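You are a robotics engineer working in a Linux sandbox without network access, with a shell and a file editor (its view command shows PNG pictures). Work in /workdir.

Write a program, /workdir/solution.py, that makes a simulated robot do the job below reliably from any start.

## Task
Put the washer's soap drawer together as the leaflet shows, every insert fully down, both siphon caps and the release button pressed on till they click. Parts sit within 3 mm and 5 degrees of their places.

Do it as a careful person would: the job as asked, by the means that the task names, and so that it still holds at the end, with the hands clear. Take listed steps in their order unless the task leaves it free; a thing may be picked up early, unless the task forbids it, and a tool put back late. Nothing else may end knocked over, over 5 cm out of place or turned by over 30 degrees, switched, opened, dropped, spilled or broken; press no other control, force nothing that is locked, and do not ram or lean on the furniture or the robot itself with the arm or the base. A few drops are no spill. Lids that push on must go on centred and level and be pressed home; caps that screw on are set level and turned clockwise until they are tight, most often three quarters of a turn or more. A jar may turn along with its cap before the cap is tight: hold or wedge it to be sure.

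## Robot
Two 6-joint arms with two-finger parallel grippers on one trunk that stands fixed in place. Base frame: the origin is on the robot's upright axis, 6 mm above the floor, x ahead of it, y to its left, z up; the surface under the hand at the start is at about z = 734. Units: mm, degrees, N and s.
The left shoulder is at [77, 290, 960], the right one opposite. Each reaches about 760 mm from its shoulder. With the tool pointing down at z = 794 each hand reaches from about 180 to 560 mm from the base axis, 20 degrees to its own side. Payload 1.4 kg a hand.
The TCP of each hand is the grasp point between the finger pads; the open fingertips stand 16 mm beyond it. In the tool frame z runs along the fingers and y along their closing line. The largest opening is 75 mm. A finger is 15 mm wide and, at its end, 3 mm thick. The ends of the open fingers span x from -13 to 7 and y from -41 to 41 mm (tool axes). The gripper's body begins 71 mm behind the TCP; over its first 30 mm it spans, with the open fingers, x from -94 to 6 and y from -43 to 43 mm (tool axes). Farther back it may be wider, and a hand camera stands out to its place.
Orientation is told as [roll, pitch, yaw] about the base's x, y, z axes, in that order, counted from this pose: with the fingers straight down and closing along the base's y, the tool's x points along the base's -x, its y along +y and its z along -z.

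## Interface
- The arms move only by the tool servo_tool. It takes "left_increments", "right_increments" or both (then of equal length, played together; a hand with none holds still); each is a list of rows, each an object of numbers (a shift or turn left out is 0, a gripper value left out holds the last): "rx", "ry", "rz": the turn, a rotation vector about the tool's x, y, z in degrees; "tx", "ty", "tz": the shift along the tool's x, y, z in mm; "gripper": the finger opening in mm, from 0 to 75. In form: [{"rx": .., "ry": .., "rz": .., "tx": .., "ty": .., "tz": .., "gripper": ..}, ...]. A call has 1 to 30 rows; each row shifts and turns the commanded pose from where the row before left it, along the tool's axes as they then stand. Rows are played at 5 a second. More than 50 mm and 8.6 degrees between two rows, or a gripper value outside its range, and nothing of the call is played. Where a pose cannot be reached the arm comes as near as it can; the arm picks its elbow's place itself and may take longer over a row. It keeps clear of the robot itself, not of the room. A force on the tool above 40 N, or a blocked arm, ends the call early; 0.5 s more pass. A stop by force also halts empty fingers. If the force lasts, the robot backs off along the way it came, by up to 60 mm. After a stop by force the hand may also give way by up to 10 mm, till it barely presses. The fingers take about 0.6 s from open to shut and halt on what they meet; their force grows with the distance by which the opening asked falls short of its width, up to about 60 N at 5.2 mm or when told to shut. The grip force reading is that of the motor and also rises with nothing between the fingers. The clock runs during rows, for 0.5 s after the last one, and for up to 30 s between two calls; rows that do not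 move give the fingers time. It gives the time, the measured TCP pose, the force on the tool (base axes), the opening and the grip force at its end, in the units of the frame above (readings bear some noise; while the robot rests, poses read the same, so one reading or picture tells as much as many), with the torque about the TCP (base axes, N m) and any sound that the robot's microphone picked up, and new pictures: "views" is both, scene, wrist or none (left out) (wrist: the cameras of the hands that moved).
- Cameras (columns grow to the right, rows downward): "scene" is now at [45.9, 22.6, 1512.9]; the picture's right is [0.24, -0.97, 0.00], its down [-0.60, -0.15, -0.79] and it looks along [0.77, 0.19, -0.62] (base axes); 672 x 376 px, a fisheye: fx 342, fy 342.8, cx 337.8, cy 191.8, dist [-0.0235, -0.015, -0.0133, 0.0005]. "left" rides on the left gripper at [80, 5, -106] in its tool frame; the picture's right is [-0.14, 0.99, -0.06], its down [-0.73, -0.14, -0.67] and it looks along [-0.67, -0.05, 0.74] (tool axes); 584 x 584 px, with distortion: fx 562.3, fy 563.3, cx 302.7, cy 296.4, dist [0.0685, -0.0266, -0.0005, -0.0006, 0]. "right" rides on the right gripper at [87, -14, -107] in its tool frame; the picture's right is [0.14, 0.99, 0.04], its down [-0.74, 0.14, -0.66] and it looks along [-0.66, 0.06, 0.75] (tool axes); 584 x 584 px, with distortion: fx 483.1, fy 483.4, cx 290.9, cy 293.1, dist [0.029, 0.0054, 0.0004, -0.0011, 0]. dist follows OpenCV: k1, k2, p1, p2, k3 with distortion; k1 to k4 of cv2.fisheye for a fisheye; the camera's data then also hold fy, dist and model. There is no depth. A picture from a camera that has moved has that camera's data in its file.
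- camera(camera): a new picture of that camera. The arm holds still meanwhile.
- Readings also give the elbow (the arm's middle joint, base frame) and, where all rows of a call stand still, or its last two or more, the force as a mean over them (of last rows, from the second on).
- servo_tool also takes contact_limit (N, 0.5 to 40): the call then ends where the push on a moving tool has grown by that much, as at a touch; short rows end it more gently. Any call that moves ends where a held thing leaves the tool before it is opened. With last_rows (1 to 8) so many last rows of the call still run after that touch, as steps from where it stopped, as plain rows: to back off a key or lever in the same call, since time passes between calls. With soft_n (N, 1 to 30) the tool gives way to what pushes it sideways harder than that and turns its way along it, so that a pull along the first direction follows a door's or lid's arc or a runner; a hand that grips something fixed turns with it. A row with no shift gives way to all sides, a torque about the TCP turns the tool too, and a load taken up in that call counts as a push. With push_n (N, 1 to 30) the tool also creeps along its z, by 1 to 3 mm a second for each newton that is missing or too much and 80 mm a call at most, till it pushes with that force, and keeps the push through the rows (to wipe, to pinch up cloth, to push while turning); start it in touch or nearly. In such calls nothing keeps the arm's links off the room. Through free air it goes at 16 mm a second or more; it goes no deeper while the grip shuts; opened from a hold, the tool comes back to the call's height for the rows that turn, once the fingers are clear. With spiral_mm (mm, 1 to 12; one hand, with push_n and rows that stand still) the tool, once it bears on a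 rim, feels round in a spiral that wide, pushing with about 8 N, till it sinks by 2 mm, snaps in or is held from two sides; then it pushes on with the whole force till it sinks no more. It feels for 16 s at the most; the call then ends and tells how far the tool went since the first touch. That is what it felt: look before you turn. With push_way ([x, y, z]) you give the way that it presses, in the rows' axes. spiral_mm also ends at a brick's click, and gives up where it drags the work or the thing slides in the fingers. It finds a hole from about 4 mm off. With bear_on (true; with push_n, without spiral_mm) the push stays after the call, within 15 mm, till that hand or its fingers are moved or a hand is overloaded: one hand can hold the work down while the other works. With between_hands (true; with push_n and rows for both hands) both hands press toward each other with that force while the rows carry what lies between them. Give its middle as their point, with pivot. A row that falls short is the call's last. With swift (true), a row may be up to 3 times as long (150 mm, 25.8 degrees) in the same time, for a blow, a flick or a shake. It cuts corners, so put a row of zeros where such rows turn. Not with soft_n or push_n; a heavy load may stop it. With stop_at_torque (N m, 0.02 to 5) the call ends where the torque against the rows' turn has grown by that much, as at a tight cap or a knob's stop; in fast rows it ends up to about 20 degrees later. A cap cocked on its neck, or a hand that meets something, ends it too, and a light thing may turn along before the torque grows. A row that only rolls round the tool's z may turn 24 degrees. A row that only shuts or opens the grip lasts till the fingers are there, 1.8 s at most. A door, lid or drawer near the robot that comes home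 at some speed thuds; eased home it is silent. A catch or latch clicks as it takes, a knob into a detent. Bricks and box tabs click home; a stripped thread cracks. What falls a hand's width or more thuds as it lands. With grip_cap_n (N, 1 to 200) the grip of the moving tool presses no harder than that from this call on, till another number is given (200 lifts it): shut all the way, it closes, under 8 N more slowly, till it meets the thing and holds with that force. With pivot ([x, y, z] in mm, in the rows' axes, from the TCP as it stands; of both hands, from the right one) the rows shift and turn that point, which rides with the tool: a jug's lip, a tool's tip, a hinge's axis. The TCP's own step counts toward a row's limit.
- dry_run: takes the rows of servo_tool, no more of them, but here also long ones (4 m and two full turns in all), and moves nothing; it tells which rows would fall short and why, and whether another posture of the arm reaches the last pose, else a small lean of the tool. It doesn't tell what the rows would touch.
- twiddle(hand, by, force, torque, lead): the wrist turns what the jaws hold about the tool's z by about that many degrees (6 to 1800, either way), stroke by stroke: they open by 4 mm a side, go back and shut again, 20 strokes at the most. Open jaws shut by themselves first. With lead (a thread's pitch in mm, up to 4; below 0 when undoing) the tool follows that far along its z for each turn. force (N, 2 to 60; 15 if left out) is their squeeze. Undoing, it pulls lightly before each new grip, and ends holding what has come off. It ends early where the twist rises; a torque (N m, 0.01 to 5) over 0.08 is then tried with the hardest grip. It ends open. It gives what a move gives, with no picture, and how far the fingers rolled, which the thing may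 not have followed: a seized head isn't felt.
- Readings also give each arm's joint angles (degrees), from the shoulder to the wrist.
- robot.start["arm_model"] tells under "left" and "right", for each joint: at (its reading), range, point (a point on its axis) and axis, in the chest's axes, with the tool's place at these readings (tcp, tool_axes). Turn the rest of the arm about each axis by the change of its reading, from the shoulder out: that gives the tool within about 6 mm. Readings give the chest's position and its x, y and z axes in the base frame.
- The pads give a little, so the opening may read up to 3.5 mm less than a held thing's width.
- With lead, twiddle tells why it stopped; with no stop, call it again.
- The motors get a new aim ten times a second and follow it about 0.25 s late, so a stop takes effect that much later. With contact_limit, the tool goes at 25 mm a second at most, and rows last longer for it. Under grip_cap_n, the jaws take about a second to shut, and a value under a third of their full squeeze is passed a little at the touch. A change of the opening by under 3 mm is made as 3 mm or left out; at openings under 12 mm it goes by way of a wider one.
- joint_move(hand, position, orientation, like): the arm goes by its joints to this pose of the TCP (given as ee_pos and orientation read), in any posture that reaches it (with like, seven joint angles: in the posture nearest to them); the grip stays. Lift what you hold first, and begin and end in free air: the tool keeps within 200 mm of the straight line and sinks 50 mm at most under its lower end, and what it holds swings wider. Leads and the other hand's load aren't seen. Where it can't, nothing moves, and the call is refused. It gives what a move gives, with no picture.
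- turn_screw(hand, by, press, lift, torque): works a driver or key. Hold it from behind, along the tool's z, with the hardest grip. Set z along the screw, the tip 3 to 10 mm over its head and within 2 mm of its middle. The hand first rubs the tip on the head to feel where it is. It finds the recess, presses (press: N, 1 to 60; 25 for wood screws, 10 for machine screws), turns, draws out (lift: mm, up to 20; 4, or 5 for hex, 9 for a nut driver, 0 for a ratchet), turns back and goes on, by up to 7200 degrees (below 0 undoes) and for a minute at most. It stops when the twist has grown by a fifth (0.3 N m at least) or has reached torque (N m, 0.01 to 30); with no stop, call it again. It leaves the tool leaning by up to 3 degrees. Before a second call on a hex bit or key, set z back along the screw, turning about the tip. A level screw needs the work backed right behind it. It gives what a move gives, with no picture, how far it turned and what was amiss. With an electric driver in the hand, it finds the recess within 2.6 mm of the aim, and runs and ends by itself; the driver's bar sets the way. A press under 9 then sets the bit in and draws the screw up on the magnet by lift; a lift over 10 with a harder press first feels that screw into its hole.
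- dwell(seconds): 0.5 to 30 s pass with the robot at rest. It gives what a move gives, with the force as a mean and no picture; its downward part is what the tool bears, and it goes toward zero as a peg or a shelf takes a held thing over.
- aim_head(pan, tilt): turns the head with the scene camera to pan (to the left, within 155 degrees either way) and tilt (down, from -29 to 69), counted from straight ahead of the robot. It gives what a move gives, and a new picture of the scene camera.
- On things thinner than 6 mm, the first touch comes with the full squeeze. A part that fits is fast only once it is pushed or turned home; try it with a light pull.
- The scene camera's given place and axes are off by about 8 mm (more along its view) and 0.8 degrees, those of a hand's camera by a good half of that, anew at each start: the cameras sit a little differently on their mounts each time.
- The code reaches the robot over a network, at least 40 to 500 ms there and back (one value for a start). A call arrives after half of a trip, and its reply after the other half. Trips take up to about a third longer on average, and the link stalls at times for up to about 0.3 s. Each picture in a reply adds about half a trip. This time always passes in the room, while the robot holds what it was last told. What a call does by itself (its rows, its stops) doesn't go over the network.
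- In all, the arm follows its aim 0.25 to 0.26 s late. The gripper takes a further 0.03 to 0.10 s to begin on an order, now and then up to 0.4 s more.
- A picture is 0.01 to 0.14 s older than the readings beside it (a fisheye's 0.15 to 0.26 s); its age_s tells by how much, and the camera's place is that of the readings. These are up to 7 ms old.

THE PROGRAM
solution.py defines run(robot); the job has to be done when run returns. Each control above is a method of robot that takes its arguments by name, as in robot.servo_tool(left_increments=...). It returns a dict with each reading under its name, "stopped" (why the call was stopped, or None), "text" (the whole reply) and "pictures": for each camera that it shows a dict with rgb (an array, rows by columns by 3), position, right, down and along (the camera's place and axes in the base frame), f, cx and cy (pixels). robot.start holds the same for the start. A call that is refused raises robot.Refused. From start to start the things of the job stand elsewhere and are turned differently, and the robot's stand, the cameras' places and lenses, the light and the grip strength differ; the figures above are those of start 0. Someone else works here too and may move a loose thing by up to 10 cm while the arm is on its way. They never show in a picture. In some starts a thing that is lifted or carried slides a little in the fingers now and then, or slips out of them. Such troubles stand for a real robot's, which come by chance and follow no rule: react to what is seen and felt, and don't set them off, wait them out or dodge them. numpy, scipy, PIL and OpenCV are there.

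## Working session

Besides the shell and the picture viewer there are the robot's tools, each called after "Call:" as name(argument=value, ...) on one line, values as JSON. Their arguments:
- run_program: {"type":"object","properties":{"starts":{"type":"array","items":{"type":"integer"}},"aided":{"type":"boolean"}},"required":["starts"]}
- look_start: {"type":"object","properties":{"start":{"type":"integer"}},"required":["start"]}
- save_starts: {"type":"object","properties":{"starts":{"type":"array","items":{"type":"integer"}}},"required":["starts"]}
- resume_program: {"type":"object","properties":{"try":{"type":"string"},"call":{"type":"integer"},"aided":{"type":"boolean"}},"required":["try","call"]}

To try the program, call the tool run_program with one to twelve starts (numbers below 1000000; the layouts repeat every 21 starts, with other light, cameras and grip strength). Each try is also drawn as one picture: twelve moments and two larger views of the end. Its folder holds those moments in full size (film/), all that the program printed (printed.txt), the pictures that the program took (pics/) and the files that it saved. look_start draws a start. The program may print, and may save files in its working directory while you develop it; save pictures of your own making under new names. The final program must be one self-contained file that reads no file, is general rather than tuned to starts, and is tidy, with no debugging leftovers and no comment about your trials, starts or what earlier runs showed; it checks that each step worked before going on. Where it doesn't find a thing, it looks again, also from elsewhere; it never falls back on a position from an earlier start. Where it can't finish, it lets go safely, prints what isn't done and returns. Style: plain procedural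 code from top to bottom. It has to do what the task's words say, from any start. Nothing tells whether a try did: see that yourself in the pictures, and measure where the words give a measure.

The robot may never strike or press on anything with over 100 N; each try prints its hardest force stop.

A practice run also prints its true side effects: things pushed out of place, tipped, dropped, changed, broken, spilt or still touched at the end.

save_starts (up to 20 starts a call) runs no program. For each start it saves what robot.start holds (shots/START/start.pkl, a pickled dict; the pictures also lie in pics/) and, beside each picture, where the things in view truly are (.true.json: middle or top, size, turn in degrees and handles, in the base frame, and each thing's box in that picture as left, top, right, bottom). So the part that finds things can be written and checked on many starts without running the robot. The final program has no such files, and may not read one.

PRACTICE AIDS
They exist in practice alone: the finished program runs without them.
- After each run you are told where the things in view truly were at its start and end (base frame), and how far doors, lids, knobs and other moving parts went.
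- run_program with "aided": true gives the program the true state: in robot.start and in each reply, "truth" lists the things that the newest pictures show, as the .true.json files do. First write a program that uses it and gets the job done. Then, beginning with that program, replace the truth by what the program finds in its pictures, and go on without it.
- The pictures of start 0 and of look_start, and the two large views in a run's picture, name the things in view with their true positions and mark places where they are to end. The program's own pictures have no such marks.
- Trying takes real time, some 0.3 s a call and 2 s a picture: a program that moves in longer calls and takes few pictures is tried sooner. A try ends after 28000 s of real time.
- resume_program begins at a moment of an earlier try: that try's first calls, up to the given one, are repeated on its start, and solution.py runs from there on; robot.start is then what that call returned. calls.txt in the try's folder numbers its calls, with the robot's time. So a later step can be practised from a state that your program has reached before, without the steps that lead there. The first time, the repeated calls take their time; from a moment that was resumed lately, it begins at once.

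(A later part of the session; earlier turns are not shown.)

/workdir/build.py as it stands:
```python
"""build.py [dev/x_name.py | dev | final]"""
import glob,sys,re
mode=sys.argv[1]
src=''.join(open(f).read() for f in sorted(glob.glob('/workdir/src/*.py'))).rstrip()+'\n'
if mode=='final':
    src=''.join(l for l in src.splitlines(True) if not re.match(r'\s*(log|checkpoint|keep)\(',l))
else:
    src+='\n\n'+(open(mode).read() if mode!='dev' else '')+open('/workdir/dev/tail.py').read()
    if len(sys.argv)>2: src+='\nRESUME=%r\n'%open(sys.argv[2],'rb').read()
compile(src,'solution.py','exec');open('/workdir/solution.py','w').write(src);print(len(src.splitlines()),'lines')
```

```bash
cd /workdir && cp -r src /tmp/src_bak14 && python build.py final && cp solution.py final_043.py && awk 'length>120' solution.py | wc -l && awk 'length>130' solution.py | wc -l && cat src/a_kin.py src/b_vision.py
```

```text
2209 lines
40
3
import re

import cv2
import numpy as np
from scipy import ndimage
from scipy.spatial.transform import Rotation

# ---------------------------------------------------------------------------
# Poses (4 x 4 matrices; mm and degrees) and the arms' kinematics
# ---------------------------------------------------------------------------
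X, Y, Z = np.eye(3)
HANDS = ("left", "right")
SIDE = {"left": 1.0, "right": -1.0}
DOWN = np.diag([-1.0, 1.0, -1.0])
JOINT_LOW = np.array([-140.0, -88.0, 2.0, -88.0, -88.0, -118.0])
JOINT_HIGH = np.array([140.0, 118.0, 175.0, 88.0, 88.0, 118.0])
WRIST_IN_TOOL = np.array([-44.0, 0.0, -166.3])
inv = np.linalg.inv
norm = np.linalg.norm


def batches(rows, size):
    """An array in pieces, which keeps the memory that a computation needs small."""
    return np.array_split(rows, len(rows) // size + 1)


def unit(v):
    v = np.asarray(v, float)
    return v / np.maximum(norm(v, axis=-1, keepdims=True), 1e-12)


def turn(vector):
    """Rotation matrix of a rotation vector in degrees."""
    return cv2.Rodrigues(np.radians(np.asarray(vector, float)))[0]


def turn_vector(rotation):
    return Rotation.from_matrix(rotation[:3, :3]).as_rotvec(degrees=True)


def angle_between(a, b):
    return float(np.degrees(np.arccos(np.clip(unit(a) @ unit(b), -1, 1))))


def turn_onto(a, b):
    """The smallest rotation that takes direction a to direction b."""
    axis = np.cross(a, b)
    if norm(axis) < 1e-9:
        axis = np.cross(a, X if abs(unit(a)[0]) < 0.9 else Y)
    return turn(unit(axis) * angle_between(a, b))


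def pose(position=(0, 0, 0), rotation=None):
    result = np.eye(4)
    result[:3, 3] = position
    if rotation is not None:
        result[:3, :3] = rotation
    return result


def apply(transform, points):
    return np.asarray(points, float) @ transform[:3, :3].T + transform[:3, 3]


def shifted(transform, vector):
    return pose(vector) @ transform


def forward(hand, q):
    """Tool pose for six joint angles, each counted about the base's own axes."""
    heading = turn(Z * q[0])
    upper = heading @ turn(Y * q[1])
    fore = heading @ turn(Y * (q[1] + q[2] - 90))
    wrist = heading @ turn(Y * (q[1] + q[2] + q[3] - 180))
    rotation = wrist @ turn(X * q[4]) @ turn(Z * q[5]) @ DOWN
    position = (np.array([60, 300 * SIDE[hand], 960]) + heading @ (20, 0, 0) + upper @ (0, 0, 264)
                + fore @ (245, 0, 60) + wrist @ (0, 0, -74) - rotation @ WRIST_IN_TOOL)
    return pose(position, rotation)


def inverse(hand, tools):
    """Joint angles for one tool pose or a stack of them; NaN beyond the arm's length."""
    rotation = tools[..., :3, :3]
    w = tools[..., :3, 3] + rotation @ WRIST_IN_TOOL - (60, 300 * SIDE[hand], 960)
    heading = np.arctan2(w[..., 1], w[..., 0])
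    c, s = np.cos(heading)[..., None], np.sin(heading)[..., None]
    m = rotation @ DOWN
    ahead, left, up = c * m[..., 0, :] + s * m[..., 1, :], c * m[..., 1, :] - s * m[..., 0, :], m[..., 2, :]
    pitch = np.arctan2(ahead[..., 2], up[..., 2])
    sway = -np.arcsin(np.clip(left[..., 2], -1, 1))
    roll = np.arctan2(left[..., 0], left[..., 1])
    out = np.hypot(w[..., 0], w[..., 1]) - 20 + 74 * np.sin(pitch)
    high = w[..., 2] + 74 * np.cos(pitch)
    fore = np.hypot(245, 60)
    cosine = (out ** 2 + high ** 2 - 264 ** 2 - fore ** 2) / (2 * 264 * fore)
    bend = np.arccos(np.where(np.abs(cosine) <= 1, cosine, np.nan))
    shoulder = np.arctan2(out, high) - np.arctan2(fore * np.sin(bend), 264 + fore * np.cos(bend))
    elbow = bend + np.arctan2(60, 245)
    return np.degrees(np.stack([heading, shoulder, elbow, pitch + np.pi - shoulder - elbow, sway, roll], -1))


def read_pose(reply, hand):
    rotation = Rotation.from_euler("xyz", reply[hand + "_orientation"], degrees=True).as_matrix()
    return pose(reply[hand + "_ee_pos"], rotation @ DOWN)


def jacobian(hand, q):
    """Shift (mm) and turn (degrees) of the tool for one degree of each joint."""
    here = forward(hand, q)
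    columns = []
    for step in np.eye(6) * 0.01:
        there = forward(hand, q + step)
        columns.append(np.r_[there[:3, 3] - here[:3, 3], turn_vector(there @ inv(here))] / 0.01)
    return np.array(columns).T


# ---------------------------------------------------------------------------
# Seeing: fitting the edges of a known shape to pictures
# ---------------------------------------------------------------------------
FAR = 9999.0


def inside(shape, points):
    """Which points, given in the shape's own frame, lie in its material."""
    p = points[..., None, :]
    boxes, rounds = shape["boxes"], shape["rounds"]
    in_box = ((p > boxes[:, ::2]) & (p < boxes[:, 1::2])).all(-1).any(-1)
    in_round = ((norm(p[..., :2] - rounds[:, :2], axis=-1) < rounds[:, 2])
                & (p[..., 2] > rounds[:, 3]) & (p[..., 2] < rounds[:, 4])).any(-1)
    return in_box | in_round


def make_shape(boxes=(), rounds=(), rings=(), spacing=2.0, bevel=0.0):
    """A shape of boxes (x0, x1, y0, y1, z0, z1) and upright cylinders (x, y, radius, z0, z1),
    with points and directions along its edges. Rings (radius, z) are the mouths of bores.
    Rounded edges are seen further in by up to the bevel."""
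    shape = {"boxes": np.array(boxes, float).reshape(-1, 6), "rounds": np.array(rounds, float).reshape(-1, 5)}
    points, tangents = [], []
    for box in shape["boxes"].reshape(-1, 3, 2):
        for along in range(3):
            a, b = (along + 1) % 3, (along + 2) % 3
            length = box[along, 1] - box[along, 0]
            count = max(2, int(length / spacing))
            for u in box[a]:
                for v in box[b]:
                    line = np.zeros((count, 3))
                    line[:, along] = box[along, 0] + (np.arange(count) + 1) * length / (count + 1)
                    line[:, a], line[:, b] = u, v
                    filled = sum(inside(shape, line + 0.05 * (i * np.eye(3)[a] + j * np.eye(3)[b])).astype(int)
                                 for i in (-1, 1) for j in (-1, 1))
                    points += list(line[filled % 2 == 1])
                    tangents += [np.eye(3)[along]] * int((filled % 2 == 1).sum())
    circles = [(x, y, r, z) for x, y, r, *ends in rounds for z in ends] + [(0, 0, r, z) for r, z in rings]
    for x, y, r, z in circles:
        for a in np.linspace(0, 2 * np.pi, max(12, int(2 * np.pi * r / spacing)), endpoint=False):
            points.append((x + r * np.cos(a), y + r * np.sin(a), z))
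            tangents.append((-np.sin(a), np.cos(a), 0))
    low, high = np.min(points, 0), np.max(points, 0)
    cloud = np.random.default_rng(0).uniform(low, high, (400, 3))
    ways = np.array(list(np.ndindex(3, 3, 3))) - 1.0
    inward = unit(inside(shape, np.array(points)[:, None] + 0.1 * ways) @ ways)
    return dict(shape, points=np.array(points), tangents=np.array(tangents), insets=bevel * inward,
                middle=(low + high) / 2, size=high - low, filling=cloud[inside(shape, cloud)][:60])


def blocked(shape, eye, points, grow=-0.08):
    """Which sight lines from the eye to the points pass through the shape (all in its own frame)."""
    rays = points - eye
    rays = np.where(np.abs(rays) < 1e-9, 1e-9, rays)[:, None]
    boxes, rounds = shape["boxes"], shape["rounds"]
    a, b = (boxes[:, ::2] - grow - eye) / rays, (boxes[:, 1::2] + grow - eye) / rays
    enter, leave = np.minimum(a, b).max(-1), np.maximum(a, b).min(-1)
    hit = (np.maximum(enter, 0) < np.minimum(leave, 1)).any(-1)
    if len(rounds):
        offset = eye[:2] - rounds[:, :2]
        square = (rays[..., :2] ** 2).sum(-1)
        middle = -(rays[..., :2] * offset).sum(-1) / square
        half = np.sqrt(np.maximum(middle ** 2 - ((offset ** 2).sum(-1) - (rounds[:, 2] + grow) ** 2) / square, 0))
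        a, b = (rounds[:, 3] - grow - eye[2]) / rays[..., 2], (rounds[:, 4] + grow - eye[2]) / rays[..., 2]
        enter = np.maximum(middle - half, np.minimum(a, b))
        leave = np.minimum(middle + half, np.maximum(a, b))
        hit |= (np.maximum(enter, 0) < np.minimum(leave, 1)).any(-1)
    return hit


def outline(shape, eye):
    """The edge points of a shape, and their directions, that an eye in the shape's frame sees."""
    points, tangents = [shape["points"]], [shape["tangents"]]
    for x, y, r, z0, z1 in shape["rounds"]:
        towards = np.arctan2(eye[1] - y, eye[0] - x)
        spread = np.arccos(min(1, r / max(np.hypot(eye[0] - x, eye[1] - y), 1e-6)))
        heights = np.linspace(z0, z1, int((z1 - z0) / 1.5) + 2)[1:-1]
        for a in (towards - spread, towards + spread):
            points.append(np.outer(heights, Z) + (x + r * np.cos(a), y + r * np.sin(a), 0))
            tangents.append(np.tile(Z, (len(heights), 1)))
    points, tangents = np.vstack(points), np.vstack(tangents)
    seen = ~blocked(shape, eye, points)
    across = unit(np.cross(shape["points"] - eye, shape["tangents"]))
    square_on = np.abs((unit(shape["insets"]) * across).sum(1, keepdims=True))
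    points[:len(across)] += shape["insets"] * np.minimum(np.abs(square_on - 0.7) / 0.3, 1)
    return points[seen], tangents[seen]


def smoothed(rgb):
    return cv2.GaussianBlur(rgb.astype(np.float32), (0, 0), 0.9)


def make_view(picture):
    """A picture with its lens, its pose and how far each pixel can see."""
    axes = np.array([picture["right"], picture["down"], picture["along"]], float).T
    return {"pose": pose(picture["position"], Rotation.from_matrix(axes).as_matrix()),
            "focal": np.array([picture["f"], picture.get("fy", picture["f"])]),
            "centre": np.array([picture["cx"], picture["cy"]]),
            "dist": np.array(picture.get("dist", np.zeros(5)), float),
            "fisheye": picture.get("model") == "fisheye",
            "raw": picture["rgb"],
            "rgb": (smoothed(picture["rgb"]) + 0.5).astype(np.uint8),
            "range": np.pad(np.full(np.subtract(picture["rgb"].shape[:2], 6), FAR, np.float32), 3)}


def edged(view, weight=1.0):
    """A view with the contrast gradients that finding edges needs."""
    smooth = smoothed(view["raw"])
    gain = weight / (cv2.GaussianBlur(smooth.mean(-1), (0, 0), 6)[..., None] + 15)
    return dict(view, gx=cv2.Sobel(smooth, -1, 1, 0, scale=1 / 8) * gain, gy=cv2.Sobel(smooth, -1, 0, 1, scale=1 / 8) * gain,
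                blur=None)


def project(view, points):
    local = (np.asarray(points, float) - view["pose"][:3, 3]) @ view["pose"][:3, :3]
    flat = local[..., :2] / np.maximum(local[..., 2:], 1.0)
    r2 = (flat ** 2).sum(-1, keepdims=True) + 1e-12
    k = view["dist"]
    if view["fisheye"]:
        t = np.arctan(np.sqrt(r2))
        flat = flat * t * (1 + t ** 2 * (k[0] + t ** 2 * (k[1] + t ** 2 * (k[2] + t ** 2 * k[3])))) / np.sqrt(r2)
    else:
        r2 = np.minimum(r2, 1.2)
        skew = 2 * np.clip(flat, -1, 1) @ k[[3, 2]]
        flat = flat * (1 + r2 * (k[0] + r2 * (k[1] + r2 * k[4])) + skew[..., None]) + r2 * k[[3, 2]]
    return flat * view["focal"] + view["centre"]


def sight_lines(view, pixels):
    flat = (np.array(pixels, float).reshape(-1, 1, 2) - view["centre"]) / view["focal"]
    undistort = cv2.fisheye.undistortPoints if view["fisheye"] else cv2.undistortPoints
    flat = undistort(flat, np.eye(3), view["dist"]).reshape(-1, 2)
    return unit(np.c_[flat, np.ones(len(flat))] @ view["pose"][:3, :3].T)


def at_height(view, pixels, height):
    lines, eye = sight_lines(view, pixels), view["pose"][:3, 3]
    return eye + lines * (height - eye[2]) / np.minimum(lines[:, 2:], -1e-3)


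def pick_pixels(image, pixels):
    """Nearest-pixel values; beyond the picture those of its border."""
    columns = np.clip(pixels[..., 0] + 0.5, 0, image.shape[1] - 1).astype(int)
    rows = np.clip(pixels[..., 1] + 0.5, 0, image.shape[0] - 1).astype(int)
    return image[rows, columns]


def in_sight(view, points, screens=()):
    """Which points show in the picture, clear of the arms and of the screens (shape, pose)."""
    seen = pick_pixels(view["range"], project(view, points)) > norm(points - view["pose"][:3, 3], axis=-1)
    for shape, place in screens:
        back = inv(place)
        seen &= ~blocked(shape, apply(back, view["pose"][:3, 3]), apply(back, points), 0.3)
    return seen


def edge_normals(view, points, tangents):
    """Pixels of edge points, the edges' normals there, and which edges are not seen end on."""
    pixels = project(view, points)
    along = project(view, points + 0.5 * tangents) - pixels
    broad = np.abs((unit(points - view["pose"][:3, 3]) * tangents).sum(-1)) < 0.97
    return pixels, unit(along)[:, ::-1] * (1, -1), broad


def clearness(across, along):
    """How clearly the gradients across and along a line show it as an edge, from 0 to 1."""
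    clear = np.maximum(across - 0.8 * along - 0.002, 0)
    return clear / (clear + 0.012)


def edge_strength(gx, gy, nx, ny):
    return clearness(np.sqrt(((gx * nx + gy * ny) ** 2).mean(-1)), np.sqrt(((gx * ny - gy * nx) ** 2).mean(-1)))


def match_edges(view, shape, place, reach, screens=()):
    """For each visible edge point, the best picture edge within reach (pixels) across it."""
    own, tangents = outline(shape, apply(inv(place), view["pose"][:3, 3]))
    points = apply(place, own)
    pixels, normals, broad = edge_normals(view, points, tangents @ place[:3, :3].T)
    keep = broad & in_sight(view, points, screens)
    own, pixels, normals = own[keep], pixels[keep], normals[keep]
    if not len(own):
        return own, pixels, normals, np.zeros(0), np.zeros(0)
    steps = np.arange(-np.ceil(2 * reach) - 2, np.ceil(2 * reach) + 3)
    grid = (pixels[:, None] + steps[:, None] * normals[:, None]).astype(np.float32)
    aside = (1.5 * normals[:, None, ::-1] * (1, -1)).astype(np.float32)
    gx, gy = (sum(cv2.remap(view[g], grid + s * aside, None, cv2.INTER_LINEAR) for s in (-1, 0, 1)) / 3
              for g in ("gx", "gy"))
    profile = edge_strength(gx, gy, normals[:, None, :1], normals[:, None, 1:])
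    before, here, after = profile[:, :-2], profile[:, 1:-1], profile[:, 2:]
    merit = here * ((here >= before) & (here > after)) * np.exp(-0.5 * (steps[1:-1] / reach) ** 2)
    best = np.arange(len(own)), merit.argmax(1)
    bend = np.minimum(before[best] - 2 * here[best] + after[best], -1e-6)
    offset = steps[1:-1][best[1]] + np.clip(0.5 * (before[best] - after[best]) / bend, -0.5, 0.5)
    return own, pixels + offset[:, None] * normals, normals, here[best] * (merit[best] > 0.02), offset


def nudged(place, step, pivot):
    """A pose shifted by step[:3] and turned by step[3:] about the pivot."""
    rotation = turn(step[3:])
    return pose(pivot + step[:3] - rotation @ pivot, rotation) @ place


def difference(place, other, pivot):
    """The step that nudges the other pose onto this one."""
    change = place @ inv(other)
    return np.r_[apply(change, pivot) - pivot, turn_vector(change)]


def trust(spreads, axes=np.eye(3)):
    """Information matrix for spreads of shift and turn along the given axes."""
    both = np.kron(np.eye(2), axes)
    return both @ np.diag(1.0 / np.square(np.asarray(spreads, float))) @ both.T


def fit_edges(views, shape, place, belief, reaches=(5, 3, 2, 1.5, 1.5), screens=(), expected=None, pivot=None):
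    """Move a shape till its edges lie on those of the pictures, held to the expected pose by the belief.
    Gives the pose, the share of its visible edges that the pictures confirm, their number,
    and the information that they give about the pose."""
    expected = place if expected is None else expected
    pivot = apply(expected, shape["points"].mean(0)) if pivot is None else pivot
    information = np.zeros((6, 6))
    for reach in reaches:
        matches = [match_edges(view, shape, place, reach, screens) for view in views]
        for _ in range(3):
            information, pull = np.zeros((6, 6)), -belief @ difference(place, expected, pivot)
            for view, (own, found, normals, strength, _) in zip(views, matches):
                points = apply(place, own)
                pixels = project(view, points)
                slope = np.stack([((project(view, points + 0.1 * e) - pixels) * normals).sum(1) * 10
                                  for e in np.eye(3)], 1)
                slope = np.c_[slope, np.radians(np.cross(points - pivot, slope))]
                miss = ((found - pixels) * normals).sum(1)
                weight = 0.5 * strength / (1 + (miss / (0.7 * reach)) ** 2) ** 2
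                information += slope.T @ (slope * weight[:, None])
                pull += slope.T @ (weight * miss)
            place = nudged(place, np.linalg.solve(information + belief, pull), pivot)
    checks = [match_edges(view, shape, place, 1.5, screens)[3:] for view in views]
    agreement = np.concatenate([strength * np.exp(-0.5 * (offset / 1.2) ** 2) for strength, offset in checks])
    return {"pose": place, "score": agreement.sum() / (len(agreement) + 5), "count": len(agreement),
            "information": information, "pivot": pivot}


def edge_maps(view, blur):
    """Edge strength for eight directions, smeared over about so many pixels, above the local average."""
    if view["blur"] != blur:
        gx, gy, free = view["gx"], view["gy"], view["range"] == FAR
        xx, xy, yy = (cv2.transform(product, np.full((1, 3), 1 / 3)) for product in (gx * gx, gx * gy, gy * gy))
        across = [np.sqrt(np.abs(c * c * xx + 2 * c * s * xy + s * s * yy))
                  for c, s in (turn(Z * 22.5 * i)[:2, 0].tolist() for i in range(8))]
        spot, maps = cv2.getStructuringElement(cv2.MORPH_ELLIPSE, (2 * (blur // 2) + 1,) * 2), []
        for i in range(8):
            wide = cv2.GaussianBlur(cv2.dilate(clearness(across[i], across[i - 4]) * free, spot), (0, 0), 0.5 * blur)
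            maps.append((120 * (wide - 0.5 * cv2.blur(wide, (41, 41))) * free).astype(np.int8))
        view.update(blur=blur, maps=np.stack(maps, -1))
    return view["maps"]


def score_shifts(view, shape, place, shifts, blur, most=150):
    """How well a shape's edges agree with a picture for each of many shifts of its pose."""
    own, tangents = outline(shape, apply(inv(place), view["pose"][:3, 3]))
    some = np.linspace(0, len(own) - 1, min(most, len(own))).astype(int)
    points = apply(place, own[some])
    _, normals, broad = edge_normals(view, points, tangents[some] @ place[:3, :3].T)
    bins = np.round(np.arctan2(normals[broad, 1], normals[broad, 0]) * 8 / np.pi).astype(int) % 8
    maps, sums = edge_maps(view, blur), []
    for batch in batches(shifts, 200):
        pixels = project(view, points[broad] + batch[:, None])
        pixels = np.clip(pixels + 0.5, 0, (maps.shape[1] - 1, maps.shape[0] - 1)).astype(int)
        sums.append(maps[pixels[..., 1], pixels[..., 0], bins].sum(1))
    return np.concatenate(sums) / (120 * max(len(bins), 1))


def shift_grid(radius, step, first=X, second=Y):
    line = np.arange(-int(radius / step), int(radius / step) + 1) * step
    a, b = (g.ravel() for g in np.meshgrid(line, line))
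    near = np.hypot(a, b) <= radius + 1e-6
    return np.outer(a[near], first) + np.outer(b[near], second)
```

```bash
cd /workdir && cat src/c_things.py src/d_plan.py
```

```text
# ---------------------------------------------------------------------------
# The drawer and its parts. The drawer's frame has its origin under the middle
# of the body, x towards the button's tab and y towards the lane with the tubes.
# A part's frame lies in the middle of its underside, with the drawer's axes
# when the part is in its place.
# ---------------------------------------------------------------------------
def mirrored(boxes):
    return list(boxes) + [(x0, x1, -y1, -y0, z0, z1) for x0, x1, y0, y1, z0, z1 in boxes]


def rib_pair(x, lane):
    return [(x - 1.5, x + 1.5, *sorted((lane * y, lane * (y + 4))), 3, 44) for y in (1.5, 53)]


LANE = 29.25
BOARD_THICKNESS = 12.0
DRAWER_BOXES = ([(-110, 110, -60, 60, 0, 3), (-110, -107, -60, 60, 3, 48), (107, 110, -60, 60, 3, 48),
                 (-107, 107, -1.5, 1.5, 3, 48), (-114.1, -110, -20, 20, 0, 48), (-117.1, -114.1, -30, 30, 0, 48),
                 (110, 140, -12, 12, 30, 36), (11.6, 107, 1.5, 5.5, 38, 41.5), (11.6, 107, 53, 57, 38, 41.5)]
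                + mirrored([(-107, 107, 57, 60, 3, 48)]) + rib_pair(-3.5, 1) + rib_pair(3.5, 1)
                + rib_pair(-28.5, -1) + rib_pair(-21.5, -1) + rib_pair(60.6, -1))
DRAWER_ROUNDS = [(-58, LANE, 9, 3, 7), (-58, LANE, 4.5, 7, 29), (65, LANE, 9, 3, 7), (65, LANE, 4.5, 7, 29),
                 (128, 0, 4, 36, 45)]
BLOCKS = mirrored([(-90, -50, 60.6, 70.6, 0, 12), (50, 90, 60.6, 70.6, 0, 12), (110.6, 120.6, 25, 50, 0, 12)])
RACKS = [(x, x + 8, y - 30, y + 30, 0, 14) for x in (-230, -218) for y in (-25, 80)]
BOARD_BOX = (-350, 350, -80, 160, -BOARD_THICKNESS, 0)

DRAWER = make_shape(DRAWER_BOXES + BLOCKS, DRAWER_ROUNDS, spacing=2.5)
STATION = make_shape(DRAWER_BOXES + BLOCKS + RACKS + [BOARD_BOX], DRAWER_ROUNDS, spacing=3.5)
FIXTURES = make_shape(BLOCKS + RACKS, spacing=20)
BOARD = make_shape([np.add(BOARD_BOX, (1, -1, 1, -1, 0, -1))], spacing=300)
GROUND = make_shape([BOARD_BOX, (-900, 900, -600, 600, -300, -BOARD_THICKNESS)], spacing=300)
LEAFLET_LEAN = 25.0
LEAFLET = make_shape([(-210, 210, 0, 3, 0, 297)], spacing=8)
LEAFLET_FOOT = make_shape([(-215, 215, 0, 260, 0, 3)], spacing=50)

CAP = make_shape(rounds=[(0, 0, 8, 0, 28)], rings=[(4.75, 0)], spacing=1.2, bevel=0.25)
BUTTON = make_shape(rounds=[(0, 0, 10, 0, 14)], rings=[(4.0, 0)], spacing=1.2, bevel=0.5)
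DIVIDER, GATE = (make_shape([(-1.5, 1.5, -27.25, 27.25, 0, height), (-1.5, 1.5, -12, 12, height, 62)], spacing=1.5, bevel=0.18)
                 for height in (44, 38))
STRAINER = make_shape([(-21.8, 21.8, -27.25, 27.25, 0, 2), (-21.8, -18.8, -27.25, 27.25, 2, 36),
                       (18.8, 21.8, -27.25, 27.25, 2, 36), (-2, 2, -24.25, 24.25, 32, 36), (-2, 2, -12, 12, 36, 62)]
                      + mirrored([(-18.8, 18.8, 24.25, 27.25, 2, 36)]), bevel=0.45)
GRILLE = make_shape([(-16, 16, -6, 6, 5, 23)] + mirrored([(-50.5, 50.5, 19, 27.25, 0, 5)])
                    + [(x0, x1, -19, 19, 0, 5) for x0, x1 in
                       ((-50.5, -44), (-40, -36), (-32, -28), (-24, 24), (28, 32), (36, 40), (44, 50.5))])
PANEL = make_shape([(-14, 0, -75, 75, 0, 66), (0, 7, -35, 35, 48, 53), (-14.1, -14, -45.7, 45.7, 7.1, 29.9)]
                   + mirrored([(0, 7, 30.8, 35, 0, 48), (4, 7, 22, 30.8, 0, 48)]), bevel=0.75)

HALF_TURNS = [pose(rotation=turn(Z * a)) for a in (0, 180)]
FINE_TURNS = [pose(rotation=turn(Z * a)) for a in range(0, 360, 5)]
ALL_TURNS = FINE_TURNS[::3]
UPRIGHT, ON_SIDE, UPSIDE_DOWN = np.eye(3), turn(Y * 90), turn(Y * 180)
BORE = shift_grid(3, 1), [6.5 * way[:3, 0] for way in ALL_TURNS], Z, 0.75
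PULL_FIELD = ([(-14, y, z) for y in (-40, -10, 0, 10, 40) for z in (14, 19, 24)],
              [(-14, y, 35) for y in (-10, 0, 10)] + [(-14, y, z) for y in (-52, 52) for z in (14, 24)], X, 0.86)
MAKESHIFT = 12

# alike: turns that leave the part the same. rests: how it can lie on the table.
# grips: (point, closing direction, width, reluctance) of the ways to take it. keep off: what a finger could catch on.
# mark: what tells its two sides apart: dark points, light points, the way into them, their ratio, the turn-over.
KINDS = {
    "cap": {"shape": CAP, "colour": "blue", "alike": ALL_TURNS, "rests": [ON_SIDE, UPRIGHT, UPSIDE_DOWN],
            "grips": [((0, 0, 19), Y, 16, 0), ((0, 0, 11), Y, 16, 0.6), ((0, 0, 14), Z, 28, 1.5)],
            "mark": (*BORE, pose(28 * Z, UPSIDE_DOWN))},
    "button": {"shape": BUTTON, "colour": "orange", "alike": ALL_TURNS, "rests": [UPRIGHT, ON_SIDE, UPSIDE_DOWN],
               "grips": [((0, 0, 8.5), Y, 20, 0), ((0, 0, 5.5), Y, 20, 0.3), ((0, 0, 7), Z, 14, 1.5)],
               "mark": (*BORE, pose(14 * Z, UPSIDE_DOWN))},
    "divider": {"shape": DIVIDER, "colour": "grey", "alike": HALF_TURNS, "rests": [UPRIGHT, ON_SIDE],
                "grips": [((0, 0, 52), X, 3, 0), ((0, 0, 20), Y, 54.5, MAKESHIFT)]},
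    "grille": {"shape": GRILLE, "colour": "blue", "alike": HALF_TURNS, "rests": [UPRIGHT, UPSIDE_DOWN],
               "grips": [((0, 0, 16), Y, 12, 0), ((0, 0, 16), X, 32, 1), ((4, 0, 19), Y, 12, 3),
                         ((0, 0, 2.5), Y, 54.5, MAKESHIFT)]},
    "strainer": {"shape": STRAINER, "colour": "yellow", "alike": HALF_TURNS, "rests": [UPRIGHT, ON_SIDE, turn(X * 90)],
                 "grips": [((0, 0, 51), X, 4, 0), ((0, 0, 16), X, 43.6, MAKESHIFT), ((0, 0, 16), Y, 54.5, MAKESHIFT)]},
    "panel": {"shape": PANEL, "colour": "grey", "alike": HALF_TURNS[:1], "rests": [UPRIGHT, ON_SIDE, turn(Y * -90)],
              "grips": ([((-7, y, 63.2), X, 14, abs(y) / 16) for y in (0, 25, -25, 50, -50)]
                        + [((-7, y, 64.8), X, 14, abs(y) / 16 + 0.2) for y in (0, 25, -25)]
                        + [((-7, y, 33), Z, 66, MAKESHIFT) for y in (40, -40)]),
              "keep off": [make_shape([(0, 7, -35, 35, 48, 54.3)])],
              "mark": (*PULL_FIELD, pose(-14 * X, turn(Z * 180)))},
}
KINDS["gate"] = dict(KINDS["divider"], shape=GATE, colour="green")

# The leaflet's steps in their order. seat: the part's place in the drawer. mouth: the height at which its underside
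# first meets the drawer. It is offered with a tilt over the landing spot, so that its lowest corner enters first,
# and is then pushed towards one guide after the other till it has sunk in so far.
STEPS = [dict(zip(("name", "kind", "seat", "mouth", "tilt", "landing", "guides", "sunk", "snaps"), row)) for row in (
    ("first siphon cap", "cap", (-58, LANE, 7.8), 30.5, (0, 0, 0), (0, 0), [(0, 0)], 4, True),
    ("second siphon cap", "cap", (65, LANE, 7.8), 30.5, (0, 0, 0), (0, 0), [(0, 0)], 4, True),
    ("divider", "divider", (0, LANE, 3.7), 48, (3, 0, 0), (0, 2), [(0, -1.5)], 6, False),
    ("grille", "grille", (56, LANE, 40.2), 48, (3, 1, -0.3), (-1, 2), [(1, -1.5)], 4.5, False),
    ("liquid gate", "gate", (-25, -LANE, 3.7), 48, (3, 0, 0), (0, 2), [(0, -1.5)], 6, False),
    ("strainer", "strainer", (84.5, -LANE, 3), 48, (3, 3, 0), (-1, 2), [(1.5, -1.5)], 6, False),
    ("release button", "button", (128, 0, 36.5), 45.5, (0, 0, 0), (0, 0), [(0, 0)], 3, True),
    ("front panel", "panel", (-117.5, 0, 0.8), 48, (5, 0, 0.4), (-2.8, -12), [(1.5, -12), (4, 3), (0, 2)], 7, False))]


# ---------------------------------------------------------------------------
# Planning: the room that an arm needs, and which grips lead to a part's place
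# ---------------------------------------------------------------------------
PINCH = np.array([0.5, 0.0, 9.5])
FINGERTIP = 16.0
WIDE_OPEN = 75.0
OVER_DRAWER = 64.0
STAND_OFF = pose(-60 * Z)
SPARES = (26, 18, 12, 8)
FINGER_BALLS = np.array([(x, r, z, r) for z, r, row in (
    (14, 2, (4.5, -0.5, -5.5)), (8, 2.7, (4, -3.5, -11)), (1, 3.3, (3, -4, -11, -18)), (-7, 4.2, (2, -7, -15, -23)),
    (-17, 6, (0, -10, -20, -30)), (-29, 8.5, (-2, -14, -26, -38)), (-45, 12, (-6, -26, -48)),
    (-58, 13, (-7, -32, -60, -82))) for x in row])
HAND_BALLS = np.array([(x, y, -82, 17) for x in (-10, -44, -78) for y in (-31, 0, 31)]
                      + [(-44, 0, -118, 33), (-44, 0, -166, 48), (20, 0, -115, 12), (50, 0, -115, 12)])
TRUNK = make_shape([(-150, 160, -520, 520, 0, 860), (-150, 110, -380, 380, 0, 1010)], spacing=300)
HANDY_SPOTS = ((330, 0), (340, -140), (340, 140), (380, -300), (380, 300))
GRIP_ANGLES = np.arange(0, 360, 5)
REGRIP_COST = {"cap": 3, "button": 3, "grille": 3, "strainer": 3, "panel": 6, "divider": 10, "gate": 10}

ARMS = {hand: {} for hand in HANDS}
WORLD = {"parts": [], "views": [], "sightings": [], "tints": {}, "sounds": []}


def hand_balls(hand, gap):
    """Balls (x, y, z, radius) that fill a hand, in its tool frame, the fingertips first."""
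    fingers = FINGER_BALLS + (0, gap / 2, 0, 0)
    both = np.stack([fingers, fingers * (1, -1, 1, 1)], 1).reshape(-1, 4)
    return np.vstack([both, HAND_BALLS, np.r_[apply(ARMS[hand]["mount"], (0, 0, -8)), 21]])


def placed_balls(tools, balls):
    centres = balls[..., :3] @ np.swapaxes(tools[..., :3, :3], -1, -2) + tools[..., None, :3, 3]
    return np.concatenate([centres, np.broadcast_to(balls[..., 3:], centres.shape[:-1] + (1,))], -1)


def arm_balls(hand, q, gap=WIDE_OPEN):
    """Balls that fill a whole arm with what it holds, in the base frame."""
    heading = turn(Z * q[0])
    shoulder = np.array([60, 300 * SIDE[hand], 960]) + heading @ (20, 0, 0)
    elbow = shoulder + heading @ turn(Y * q[1]) @ (0, 0, 264)
    wrist = elbow + heading @ turn(Y * (q[1] + q[2] - 90)) @ (245, 0, 60)
    balls = hand_balls(hand, gap)
    held = ARMS[hand].get("held")
    if held:
        points = KINDS[held["kind"]]["shape"]["points"]
        points = apply(held["in_hand"], points[::len(points) // 40 + 1])
        balls = np.vstack([balls, np.c_[points, np.ones(len(points))]])
    return np.vstack([placed_balls(forward(hand, q), balls), np.c_[np.linspace(wrist, elbow, 6), np.full(6, 48)]])


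def box_distance(boxes, points):
    distance = FAR
    for box in boxes:
        beyond = np.maximum(box[::2] - points, points - box[1::2])
        distance = np.minimum(distance, norm(np.maximum(beyond, 0), axis=-1) + np.minimum(beyond.max(-1), 0))
    return distance


def clearances(balls, obstacles):
    """The free space round each ball, counted up to 40 mm. Obstacles are pairs of shape and pose."""
    free = np.full(balls.shape[:-1], 40.0)
    for shape, place in obstacles:
        boxes = np.vstack([shape["boxes"]] + [(x - r, x + r, y - r, y + r, a, b) for x, y, r, a, b in shape["rounds"]])
        corners = apply(place, shape["points"])
        reach = balls[..., 3:] + 40
        near = ((balls[..., :3] + reach > corners.min(0)) & (balls[..., :3] - reach < corners.max(0))).all(-1)
        distance = box_distance(boxes, apply(inv(place), balls[near][:, :3])) - balls[near][:, 3]
        free[near] = np.minimum(free[near], distance)
    return free


def ball_gap(some, others):
    return (norm(some[:, None, :3] - others[:, :3], axis=-1) - some[:, None, 3] - others[:, 3]).min()


def others_than(part):
    return [other for other in WORLD["parts"] if other is not part and other["pose"] is not None]


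def shapes_besides(part=None):
    return [(KINDS[other["kind"]]["shape"], other["pose"]) for other in others_than(part)]


def things_besides(part):
    return [(DRAWER, WORLD["drawer"]), (FIXTURES, WORLD["board"])] + shapes_besides(part)


def screens_for(part):
    """What may hide a part."""
    return things_besides(part) + [(BOARD, WORLD["board"])]


def obstacles_besides(part=None):
    """All that stands about, except the given part, what the hands hold and the foot of the leaflet's stand."""
    return things_besides(part) + [(LEAFLET, WORLD["leaflet"] @ pose(30 * Z)), (TRUNK, np.eye(4))]


def ground_height(points):
    local = apply(inv(WORLD["board"]), points)[..., :2]
    on_board = ((local > BOARD_BOX[0:4:2]) & (local < BOARD_BOX[1:4:2])).all(-1)
    in_drawer = (np.abs(apply(inv(WORLD["drawer"]), points)[..., :2]) < DRAWER_BOXES[0][1:4:2]).all(-1)
    return WORLD["board"][2, 3] - BOARD_THICKNESS * ~on_board + DRAWER_BOXES[0][5] * in_drawer


def resting(shape, point, rotation):
    """The pose of a shape that rests on the ground with its middle over the point."""
    points = shape["points"] @ rotation.T
    position = point - (points.min(0) + points.max(0)) / 2
    position[2] = ground_height(point) - points[:, 2].min()
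    return pose(position, rotation)


def posture_cost(hand, tools):
    """How awkward tool poses are for an arm; infinite where it cannot take them."""
    q = np.nan_to_num(inverse(hand, tools), nan=999.0)
    room = np.minimum(q - ARMS[hand]["offsets"] - JOINT_LOW, JOINT_HIGH - q + ARMS[hand]["offsets"]).min(-1)
    bend = np.minimum(q[..., 2], q[..., 2] - ARMS[hand]["offsets"][2])
    cost = ((np.maximum(12 - room, 0) / 6) ** 2 + (np.maximum(60 - bend, 0) / 14) ** 2
            + (q[..., 4] / 60) ** 2 + (np.maximum(q[..., 2] - 125, 0) / 15) ** 2)
    wary = placed_balls(tools, np.c_[[WRIST_IN_TOOL, (-44, 0, -82), PINCH, ARMS[hand]["mount"][:3, 3]], (85, 90, 70, 48)])
    off_trunk = (box_distance(TRUNK["boxes"], wary[..., :3]) > wary[..., 3]).all(-1) & (wary[..., 0, 0] > 240)
    return np.where((room > 3) & (bend > 32) & (q[..., 2] < 138) & off_trunk, cost, np.inf)


def grip_table(hand, kind):
    """All grips of a kind of part: tool poses in the part's frame, their widths and their costs."""
    tables = KINDS[kind].setdefault("tables", {})
    if hand not in tables:
        tools, widths, costs = [], [], []
        for point, closing, width, reluctance in KINDS[kind]["grips"]:
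            for y in (closing, -closing):
                for angle in GRIP_ANGLES:
                    z = turn(y * angle) @ (X if closing[2] else -Z)
                    tools.append(pose(point, np.array([np.cross(y, z), y, z]).T) @ pose(-PINCH))
                    widths.append(width)
                    costs.append(reluctance)
        balls = placed_balls(np.array(tools), np.array([hand_balls(hand, width + 3) for width in widths]))
        free = clearances(balls, [(shape, np.eye(4)) for shape in [KINDS[kind]["shape"], *KINDS[kind].get("keep off", ())]]).min(-1)
        tables[hand] = np.array(tools), np.array(widths, float), np.where(free > 1, costs, np.inf)
    return tables[hand]


def straddling(tools, spare):
    """Where tools stand while their fingers are so much wider than the part. If the closing line slopes, the lower
    finger goes no deeper than it will be when shut, and stands back so that it rolls nothing away under the upper."""
    across, result = unit(tools[..., :3, 1] * (1, 1, 0)), tools.copy()
    result[..., :3, 3] += spare / 2 * np.abs(tools[..., 2:3, 1]) * Z - 13 * tools[..., 2:3, 1] * across
    return result


def room_cost(hand, tools, gaps, obstacles):
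    """How cramped tool poses are; infinite where the hand would touch something. Fingertips may touch the ground.
    A thin plate outside the drawer falls at the least touch, so it gets a wide berth."""
    shapes = {gap: hand_balls(hand, gap) for gap in set(gaps)}
    balls = placed_balls(tools, np.array([shapes[gap] for gap in gaps]))
    above = clearances(balls, [(GROUND, WORLD["board"])]) + 8 * (np.arange(balls.shape[1]) < 20)
    free = np.minimum(clearances(balls, obstacles), above).min(-1)
    plates = [(shape, place) for shape, place in obstacles
              if (shape is DIVIDER or shape is GATE) and norm((place - WORLD["drawer"])[:3, 3]) > 2 * LANE]
    berth = clearances(balls, plates).min(-1)
    cost = (np.maximum(8 - free, 0) / 3) ** 2 + np.maximum(25 - free, 0) / 50 + (np.maximum(22 - berth, 0) / 7) ** 2
    return np.where(free > 1.5, cost, np.inf)


def grip_costs(hand, kind, places, obstacles, height, spare, tilt_weight):
    """Costs (places by grips) of holding a part at these places, coming from so high above
    with the fingers so much wider than the part."""
    (grips, widths, own_costs), costs = grip_table(hand, kind), []
    for batch in batches(places, 16):
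        tools = batch[:, None] @ grips
        tilt = np.degrees(np.arccos(np.clip(-tools[..., 2, 2], -1, 1)))
        cost = own_costs + tilt_weight * (tilt / 30) ** 2 + 200 / spare * tools[..., 2, 1] ** 2 + 60 * tools[..., 2, 1] ** 4
        cost[(tilt > 62) | (np.abs(tools[..., 2, 1]) > 0.68)] = np.inf
        for above in (0, height):
            live = np.isfinite(cost)
            cost[live] += 0.5 * posture_cost(hand, pose(Z * above) @ tools[live])
        live = np.isfinite(cost)
        if live.any():
            gaps = np.minimum(np.broadcast_to(widths, cost.shape)[live] + spare, WIDE_OPEN)
            cost[live] += room_cost(hand, straddling(tools[live], spare), gaps, obstacles)
        costs.append(cost)
    return np.vstack(costs)


def stops_for(part, rests):
    """Level places with room round them for setting a part down: for each, all poses that look the same."""
    kind = KINDS[part["kind"]]
    corner = np.array([180.0, -520.0, 0.0])
    grid = corner + 10 * np.moveaxis(np.indices((50, 105, 1)), 0, -1)[:, :, 0]
    grid[..., 2] = heights = ground_height(grid)
    balls = np.stack([np.concatenate([grid + height * Z, np.full((50, 105, 1), 20)], -1) for height in (8, 35, 60)])
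    step = ndimage.maximum_filter(heights, 3) > ndimage.minimum_filter(heights, 3)
    room = np.minimum(clearances(balls, obstacles_besides(part)).min(0) + 20, 25 * ndimage.distance_transform_edt(~step))
    middles, stops = grid[10:40, 10:95].reshape(-1, 3), []
    for rest in rests:
        standing = abs(rest[2, 2]) > 0.9
        for yaw in ALL_TURNS[:24 // len(kind["alike"])] if standing else ALL_TURNS:
            rotation = yaw[:3, :3] @ rest
            footprint = np.unique(np.round((kind["shape"]["points"] - kind["shape"]["middle"]) @ rotation[:2].T / 10), axis=0)
            cells = np.round((middles - corner)[:, None, :2] / 10 + footprint).astype(int)
            free = room[cells[..., 0], cells[..., 1]].min(1)
            merit = 3 * free - 1000 * (free < 20)
            for index in {np.argmax(merit - norm(middles[:, :2] - spot, axis=1)) for spot in HANDY_SPOTS}:
                stops.append(resting(kind["shape"], middles[index], rotation)
                             @ np.array(kind["alike"] if standing or len(kind["alike"]) < 3 else HALF_TURNS))
    return stops


def levelled(kind, place):
    """A round part's pose, spun about its axis till its y is level."""
    if KINDS[kind]["alike"] is not ALL_TURNS:
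        return place
    return place @ pose(rotation=turn(Z * np.degrees(np.arctan2(place[2, 1], place[2, 0]))))


def plan_taking(part):
    """Poses in which a part may be thought to lie, and the costs (hands by spares by poses by grips) of taking it so.
    Shutting fingers bring a part into line, so one that rolls may be taken askew and one that is far off leaning."""
    kind, place, widths = part["kind"], levelled(part["kind"], part["pose"]), grip_table("left", part["kind"])[1]
    pivot, spins, starts, costs = apply(place, KINDS[kind]["shape"]["middle"]), KINDS[kind]["alike"], [], []
    if spins is ALL_TURNS and abs(place[2, 2]) < 0.3:
        spins, skews = FINE_TURNS, [(angle * Z, abs(angle) / 3.5) for angle in (0, -14, 14, -28, 28)]
    else:
        pivot, skews = apply(place, KINDS[kind]["grips"][0][0]), [(-angle * Y, angle) for angle in (0, 7, 14)]
    for skew, reluctance in skews:
        if all(reluctance + 2 < some.min() for some in costs):
            starts.append(nudged(place, np.r_[0, 0, 0, skew], pivot) @ spins)
            costs.append(np.array([[grip_costs(hand, kind, starts[-1], obstacles_besides(part), 30, spare, 0.3) + reluctance
                                    + (14 / max(spare - reluctance, 1)) ** 2 - 0.29 for spare in SPARES] for hand in HANDS]))
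    costs = np.concatenate(costs, 2)
    for hand, grip in part.get("bad grips", ()):
        costs[HANDS.index(hand), :, :, widths == widths[grip]] += 0.7
    return np.vstack(starts), costs


def plan_regrips(part, onward, targets, aside):
    """Lower the costs (hands by grips) of going on with a part where setting it down and taking it anew is cheaper,
    and note those places in the targets. A part that is only put aside is done with when it is far from here."""
    kind, grips = part["kind"], grip_table("left", part["kind"])[0]
    is_round = KINDS[kind]["alike"] is ALL_TURNS
    stops = stops_for(part, KINDS[kind]["rests"] if is_round else [UPRIGHT])
    places, stop_of = np.vstack(stops), np.repeat(np.arange(len(stops)), [len(stop) for stop in stops])
    picking = np.array([grip_costs(hand, kind, places, obstacles_besides(part), 30, 20, 0.3) for hand in HANDS])
    # A stout part rights itself when it is let go leaning a little.
    leans = np.arange(-2, 3) if is_round or kind == "strainer" else np.zeros(1, int)
    neighbours = np.array([np.roll(np.arange(len(grips)).reshape(-1, len(GRIP_ANGLES)), -lean, -1).ravel() for lean in leans])
    putting = np.array([picking[..., some] + 0.25 * lean ** 2 for lean, some in zip(leans, neighbours)])
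    for _ in range(1 if aside else 4):
        from_stop = np.array([0.0 if aside and norm((stop[0] - part["pose"])[:2, 3]) > 150 else np.inf for stop in stops])
        np.minimum.at(from_stop, stop_of, (picking + onward[:, None]).min((0, 2)))
        by_stop = putting.min(0) + from_stop[stop_of][:, None] + REGRIP_COST[kind]
        for h, g in np.argwhere(by_stop.min(1) < onward - 1e-6):
            best = by_stop[h, :, g].argmin()
            leaning = grips[neighbours[putting[:, h, best, g].argmin(), g]]
            onward[h, g], targets[h, g] = by_stop[h, best, g], places[best] @ leaning @ inv(grips[g])


def plan_hand_over(kind, taking, onward):
    """The cheapest way to pass a part from hand to hand in the air, for the costs (hands by grips) of taking it
    and of going on with it: that cost, the first hand's index, both grips and the part's pose."""
    grips, widths, _ = grip_table("left", kind)
    meetings = np.array([pose((400, 0, WORLD["board"][2, 3] + 190), rotation) @ pose(-KINDS[kind]["shape"]["middle"])
                         for rotation in Rotation.random(1500, 0).as_matrix()])
    best = np.inf, 0, 0, 0, None
    for h, hands in enumerate((HANDS, HANDS[::-1])):
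        choices = [], []
        for hand, costs, ways in zip(hands, (taking[h], onward[1 - h]), choices):
            some = np.arange(0, len(costs), 3) + costs.reshape(-1, 3).argmin(1)
            for g in some[np.argsort(costs[some])[:30]]:
                tools = meetings @ grips[g]
                cost = costs[g] + (posture_cost(hand, tools) + posture_cost(hand, tools @ STAND_OFF)) / 2
                ways.append((g, np.where(tools[:, 2, 2] < 0, cost, np.inf),
                             placed_balls(grips[g], hand_balls(hand, min(widths[g] + 20, WIDE_OPEN)))))
        for first, first_cost, first_balls in choices[0]:
            for second, second_cost, second_balls in choices[1]:
                fingers = ball_gap(first_balls, second_balls)
                bodies = ball_gap(first_balls[first_balls[:, 3] > 10], second_balls[second_balls[:, 3] > 10])
                cost = first_cost + second_cost + (max(20 - fingers, 0) / 6) ** 2 + (max(70 - bodies, 0) / 15) ** 2
                if cost.min() < best[0] and fingers > 5:
                    best = cost.min(), h, first, second, meetings[cost.argmin()]
    return best


def plan_move(part, step):
    """The first move on the cheapest way of a part to its seat (without a step: out of the way): the hand, the grip,
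    the fingers' opening, the part's pose for that grip and where it goes, or the move of the hand that it is passed to.
    None if there is no way."""
    kind, obstacles = part["kind"], obstacles_besides(part)
    alike, grips, widths = np.array(KINDS[kind]["alike"]), *grip_table("left", kind)[:2]
    starts, taking = plan_taking(part)
    if not np.isfinite(taking).any():
        return None
    direct, targets = np.full((2, len(grips)), np.inf), np.zeros((2, len(grips), 4, 4))
    if step:
        seats, rise = WORLD["drawer"] @ pose(step["seat"]) @ alike, OVER_DRAWER - step["seat"][2]
        seating = np.array([grip_costs(hand, kind, pose(4 * Z) @ seats, obstacles, rise, 7, 1.5) for hand in HANDS])
        tips_below = (placed_balls(grips, FINGER_BALLS) @ (0, 0, 1, -1)).min(-1) < 0
        direct, targets = np.where(tips_below, np.inf, seating.min(1)), seats[seating.argmin(1)]
    least, onward = taking.min((1, 2)), direct.copy()
    if (least + direct).min() > REGRIP_COST[kind] + 1:
        plan_regrips(part, onward, targets, not step)

    def move(h, g, start, spare):
        return {"hand": HANDS[h], "grip": g, "opening": min(widths[g] + spare, WIDE_OPEN), "start": start,
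                "target": targets[h, g], "final": onward[h, g] == direct[h, g]}

    cost, (h, g), passed_on = (least + onward).min(), np.unravel_index((least + onward).argmin(), least.shape), None
    if cost > 2 * MAKESHIFT:
        passing = plan_hand_over(kind, least, onward)
        if passing[0] < cost + MAKESHIFT:
            cost, h, g = passing[:3]
            passed_on = move(1 - h, *passing[3:], SPARES[0])
    spare, start = np.unravel_index(taking[h, :, :, g].argmin(), taking.shape[1:3])
    log("  plan cost", cost)
    return dict(move(h, g, starts[start], SPARES[spare]), passed_on=passed_on) if np.isfinite(cost) else None
```

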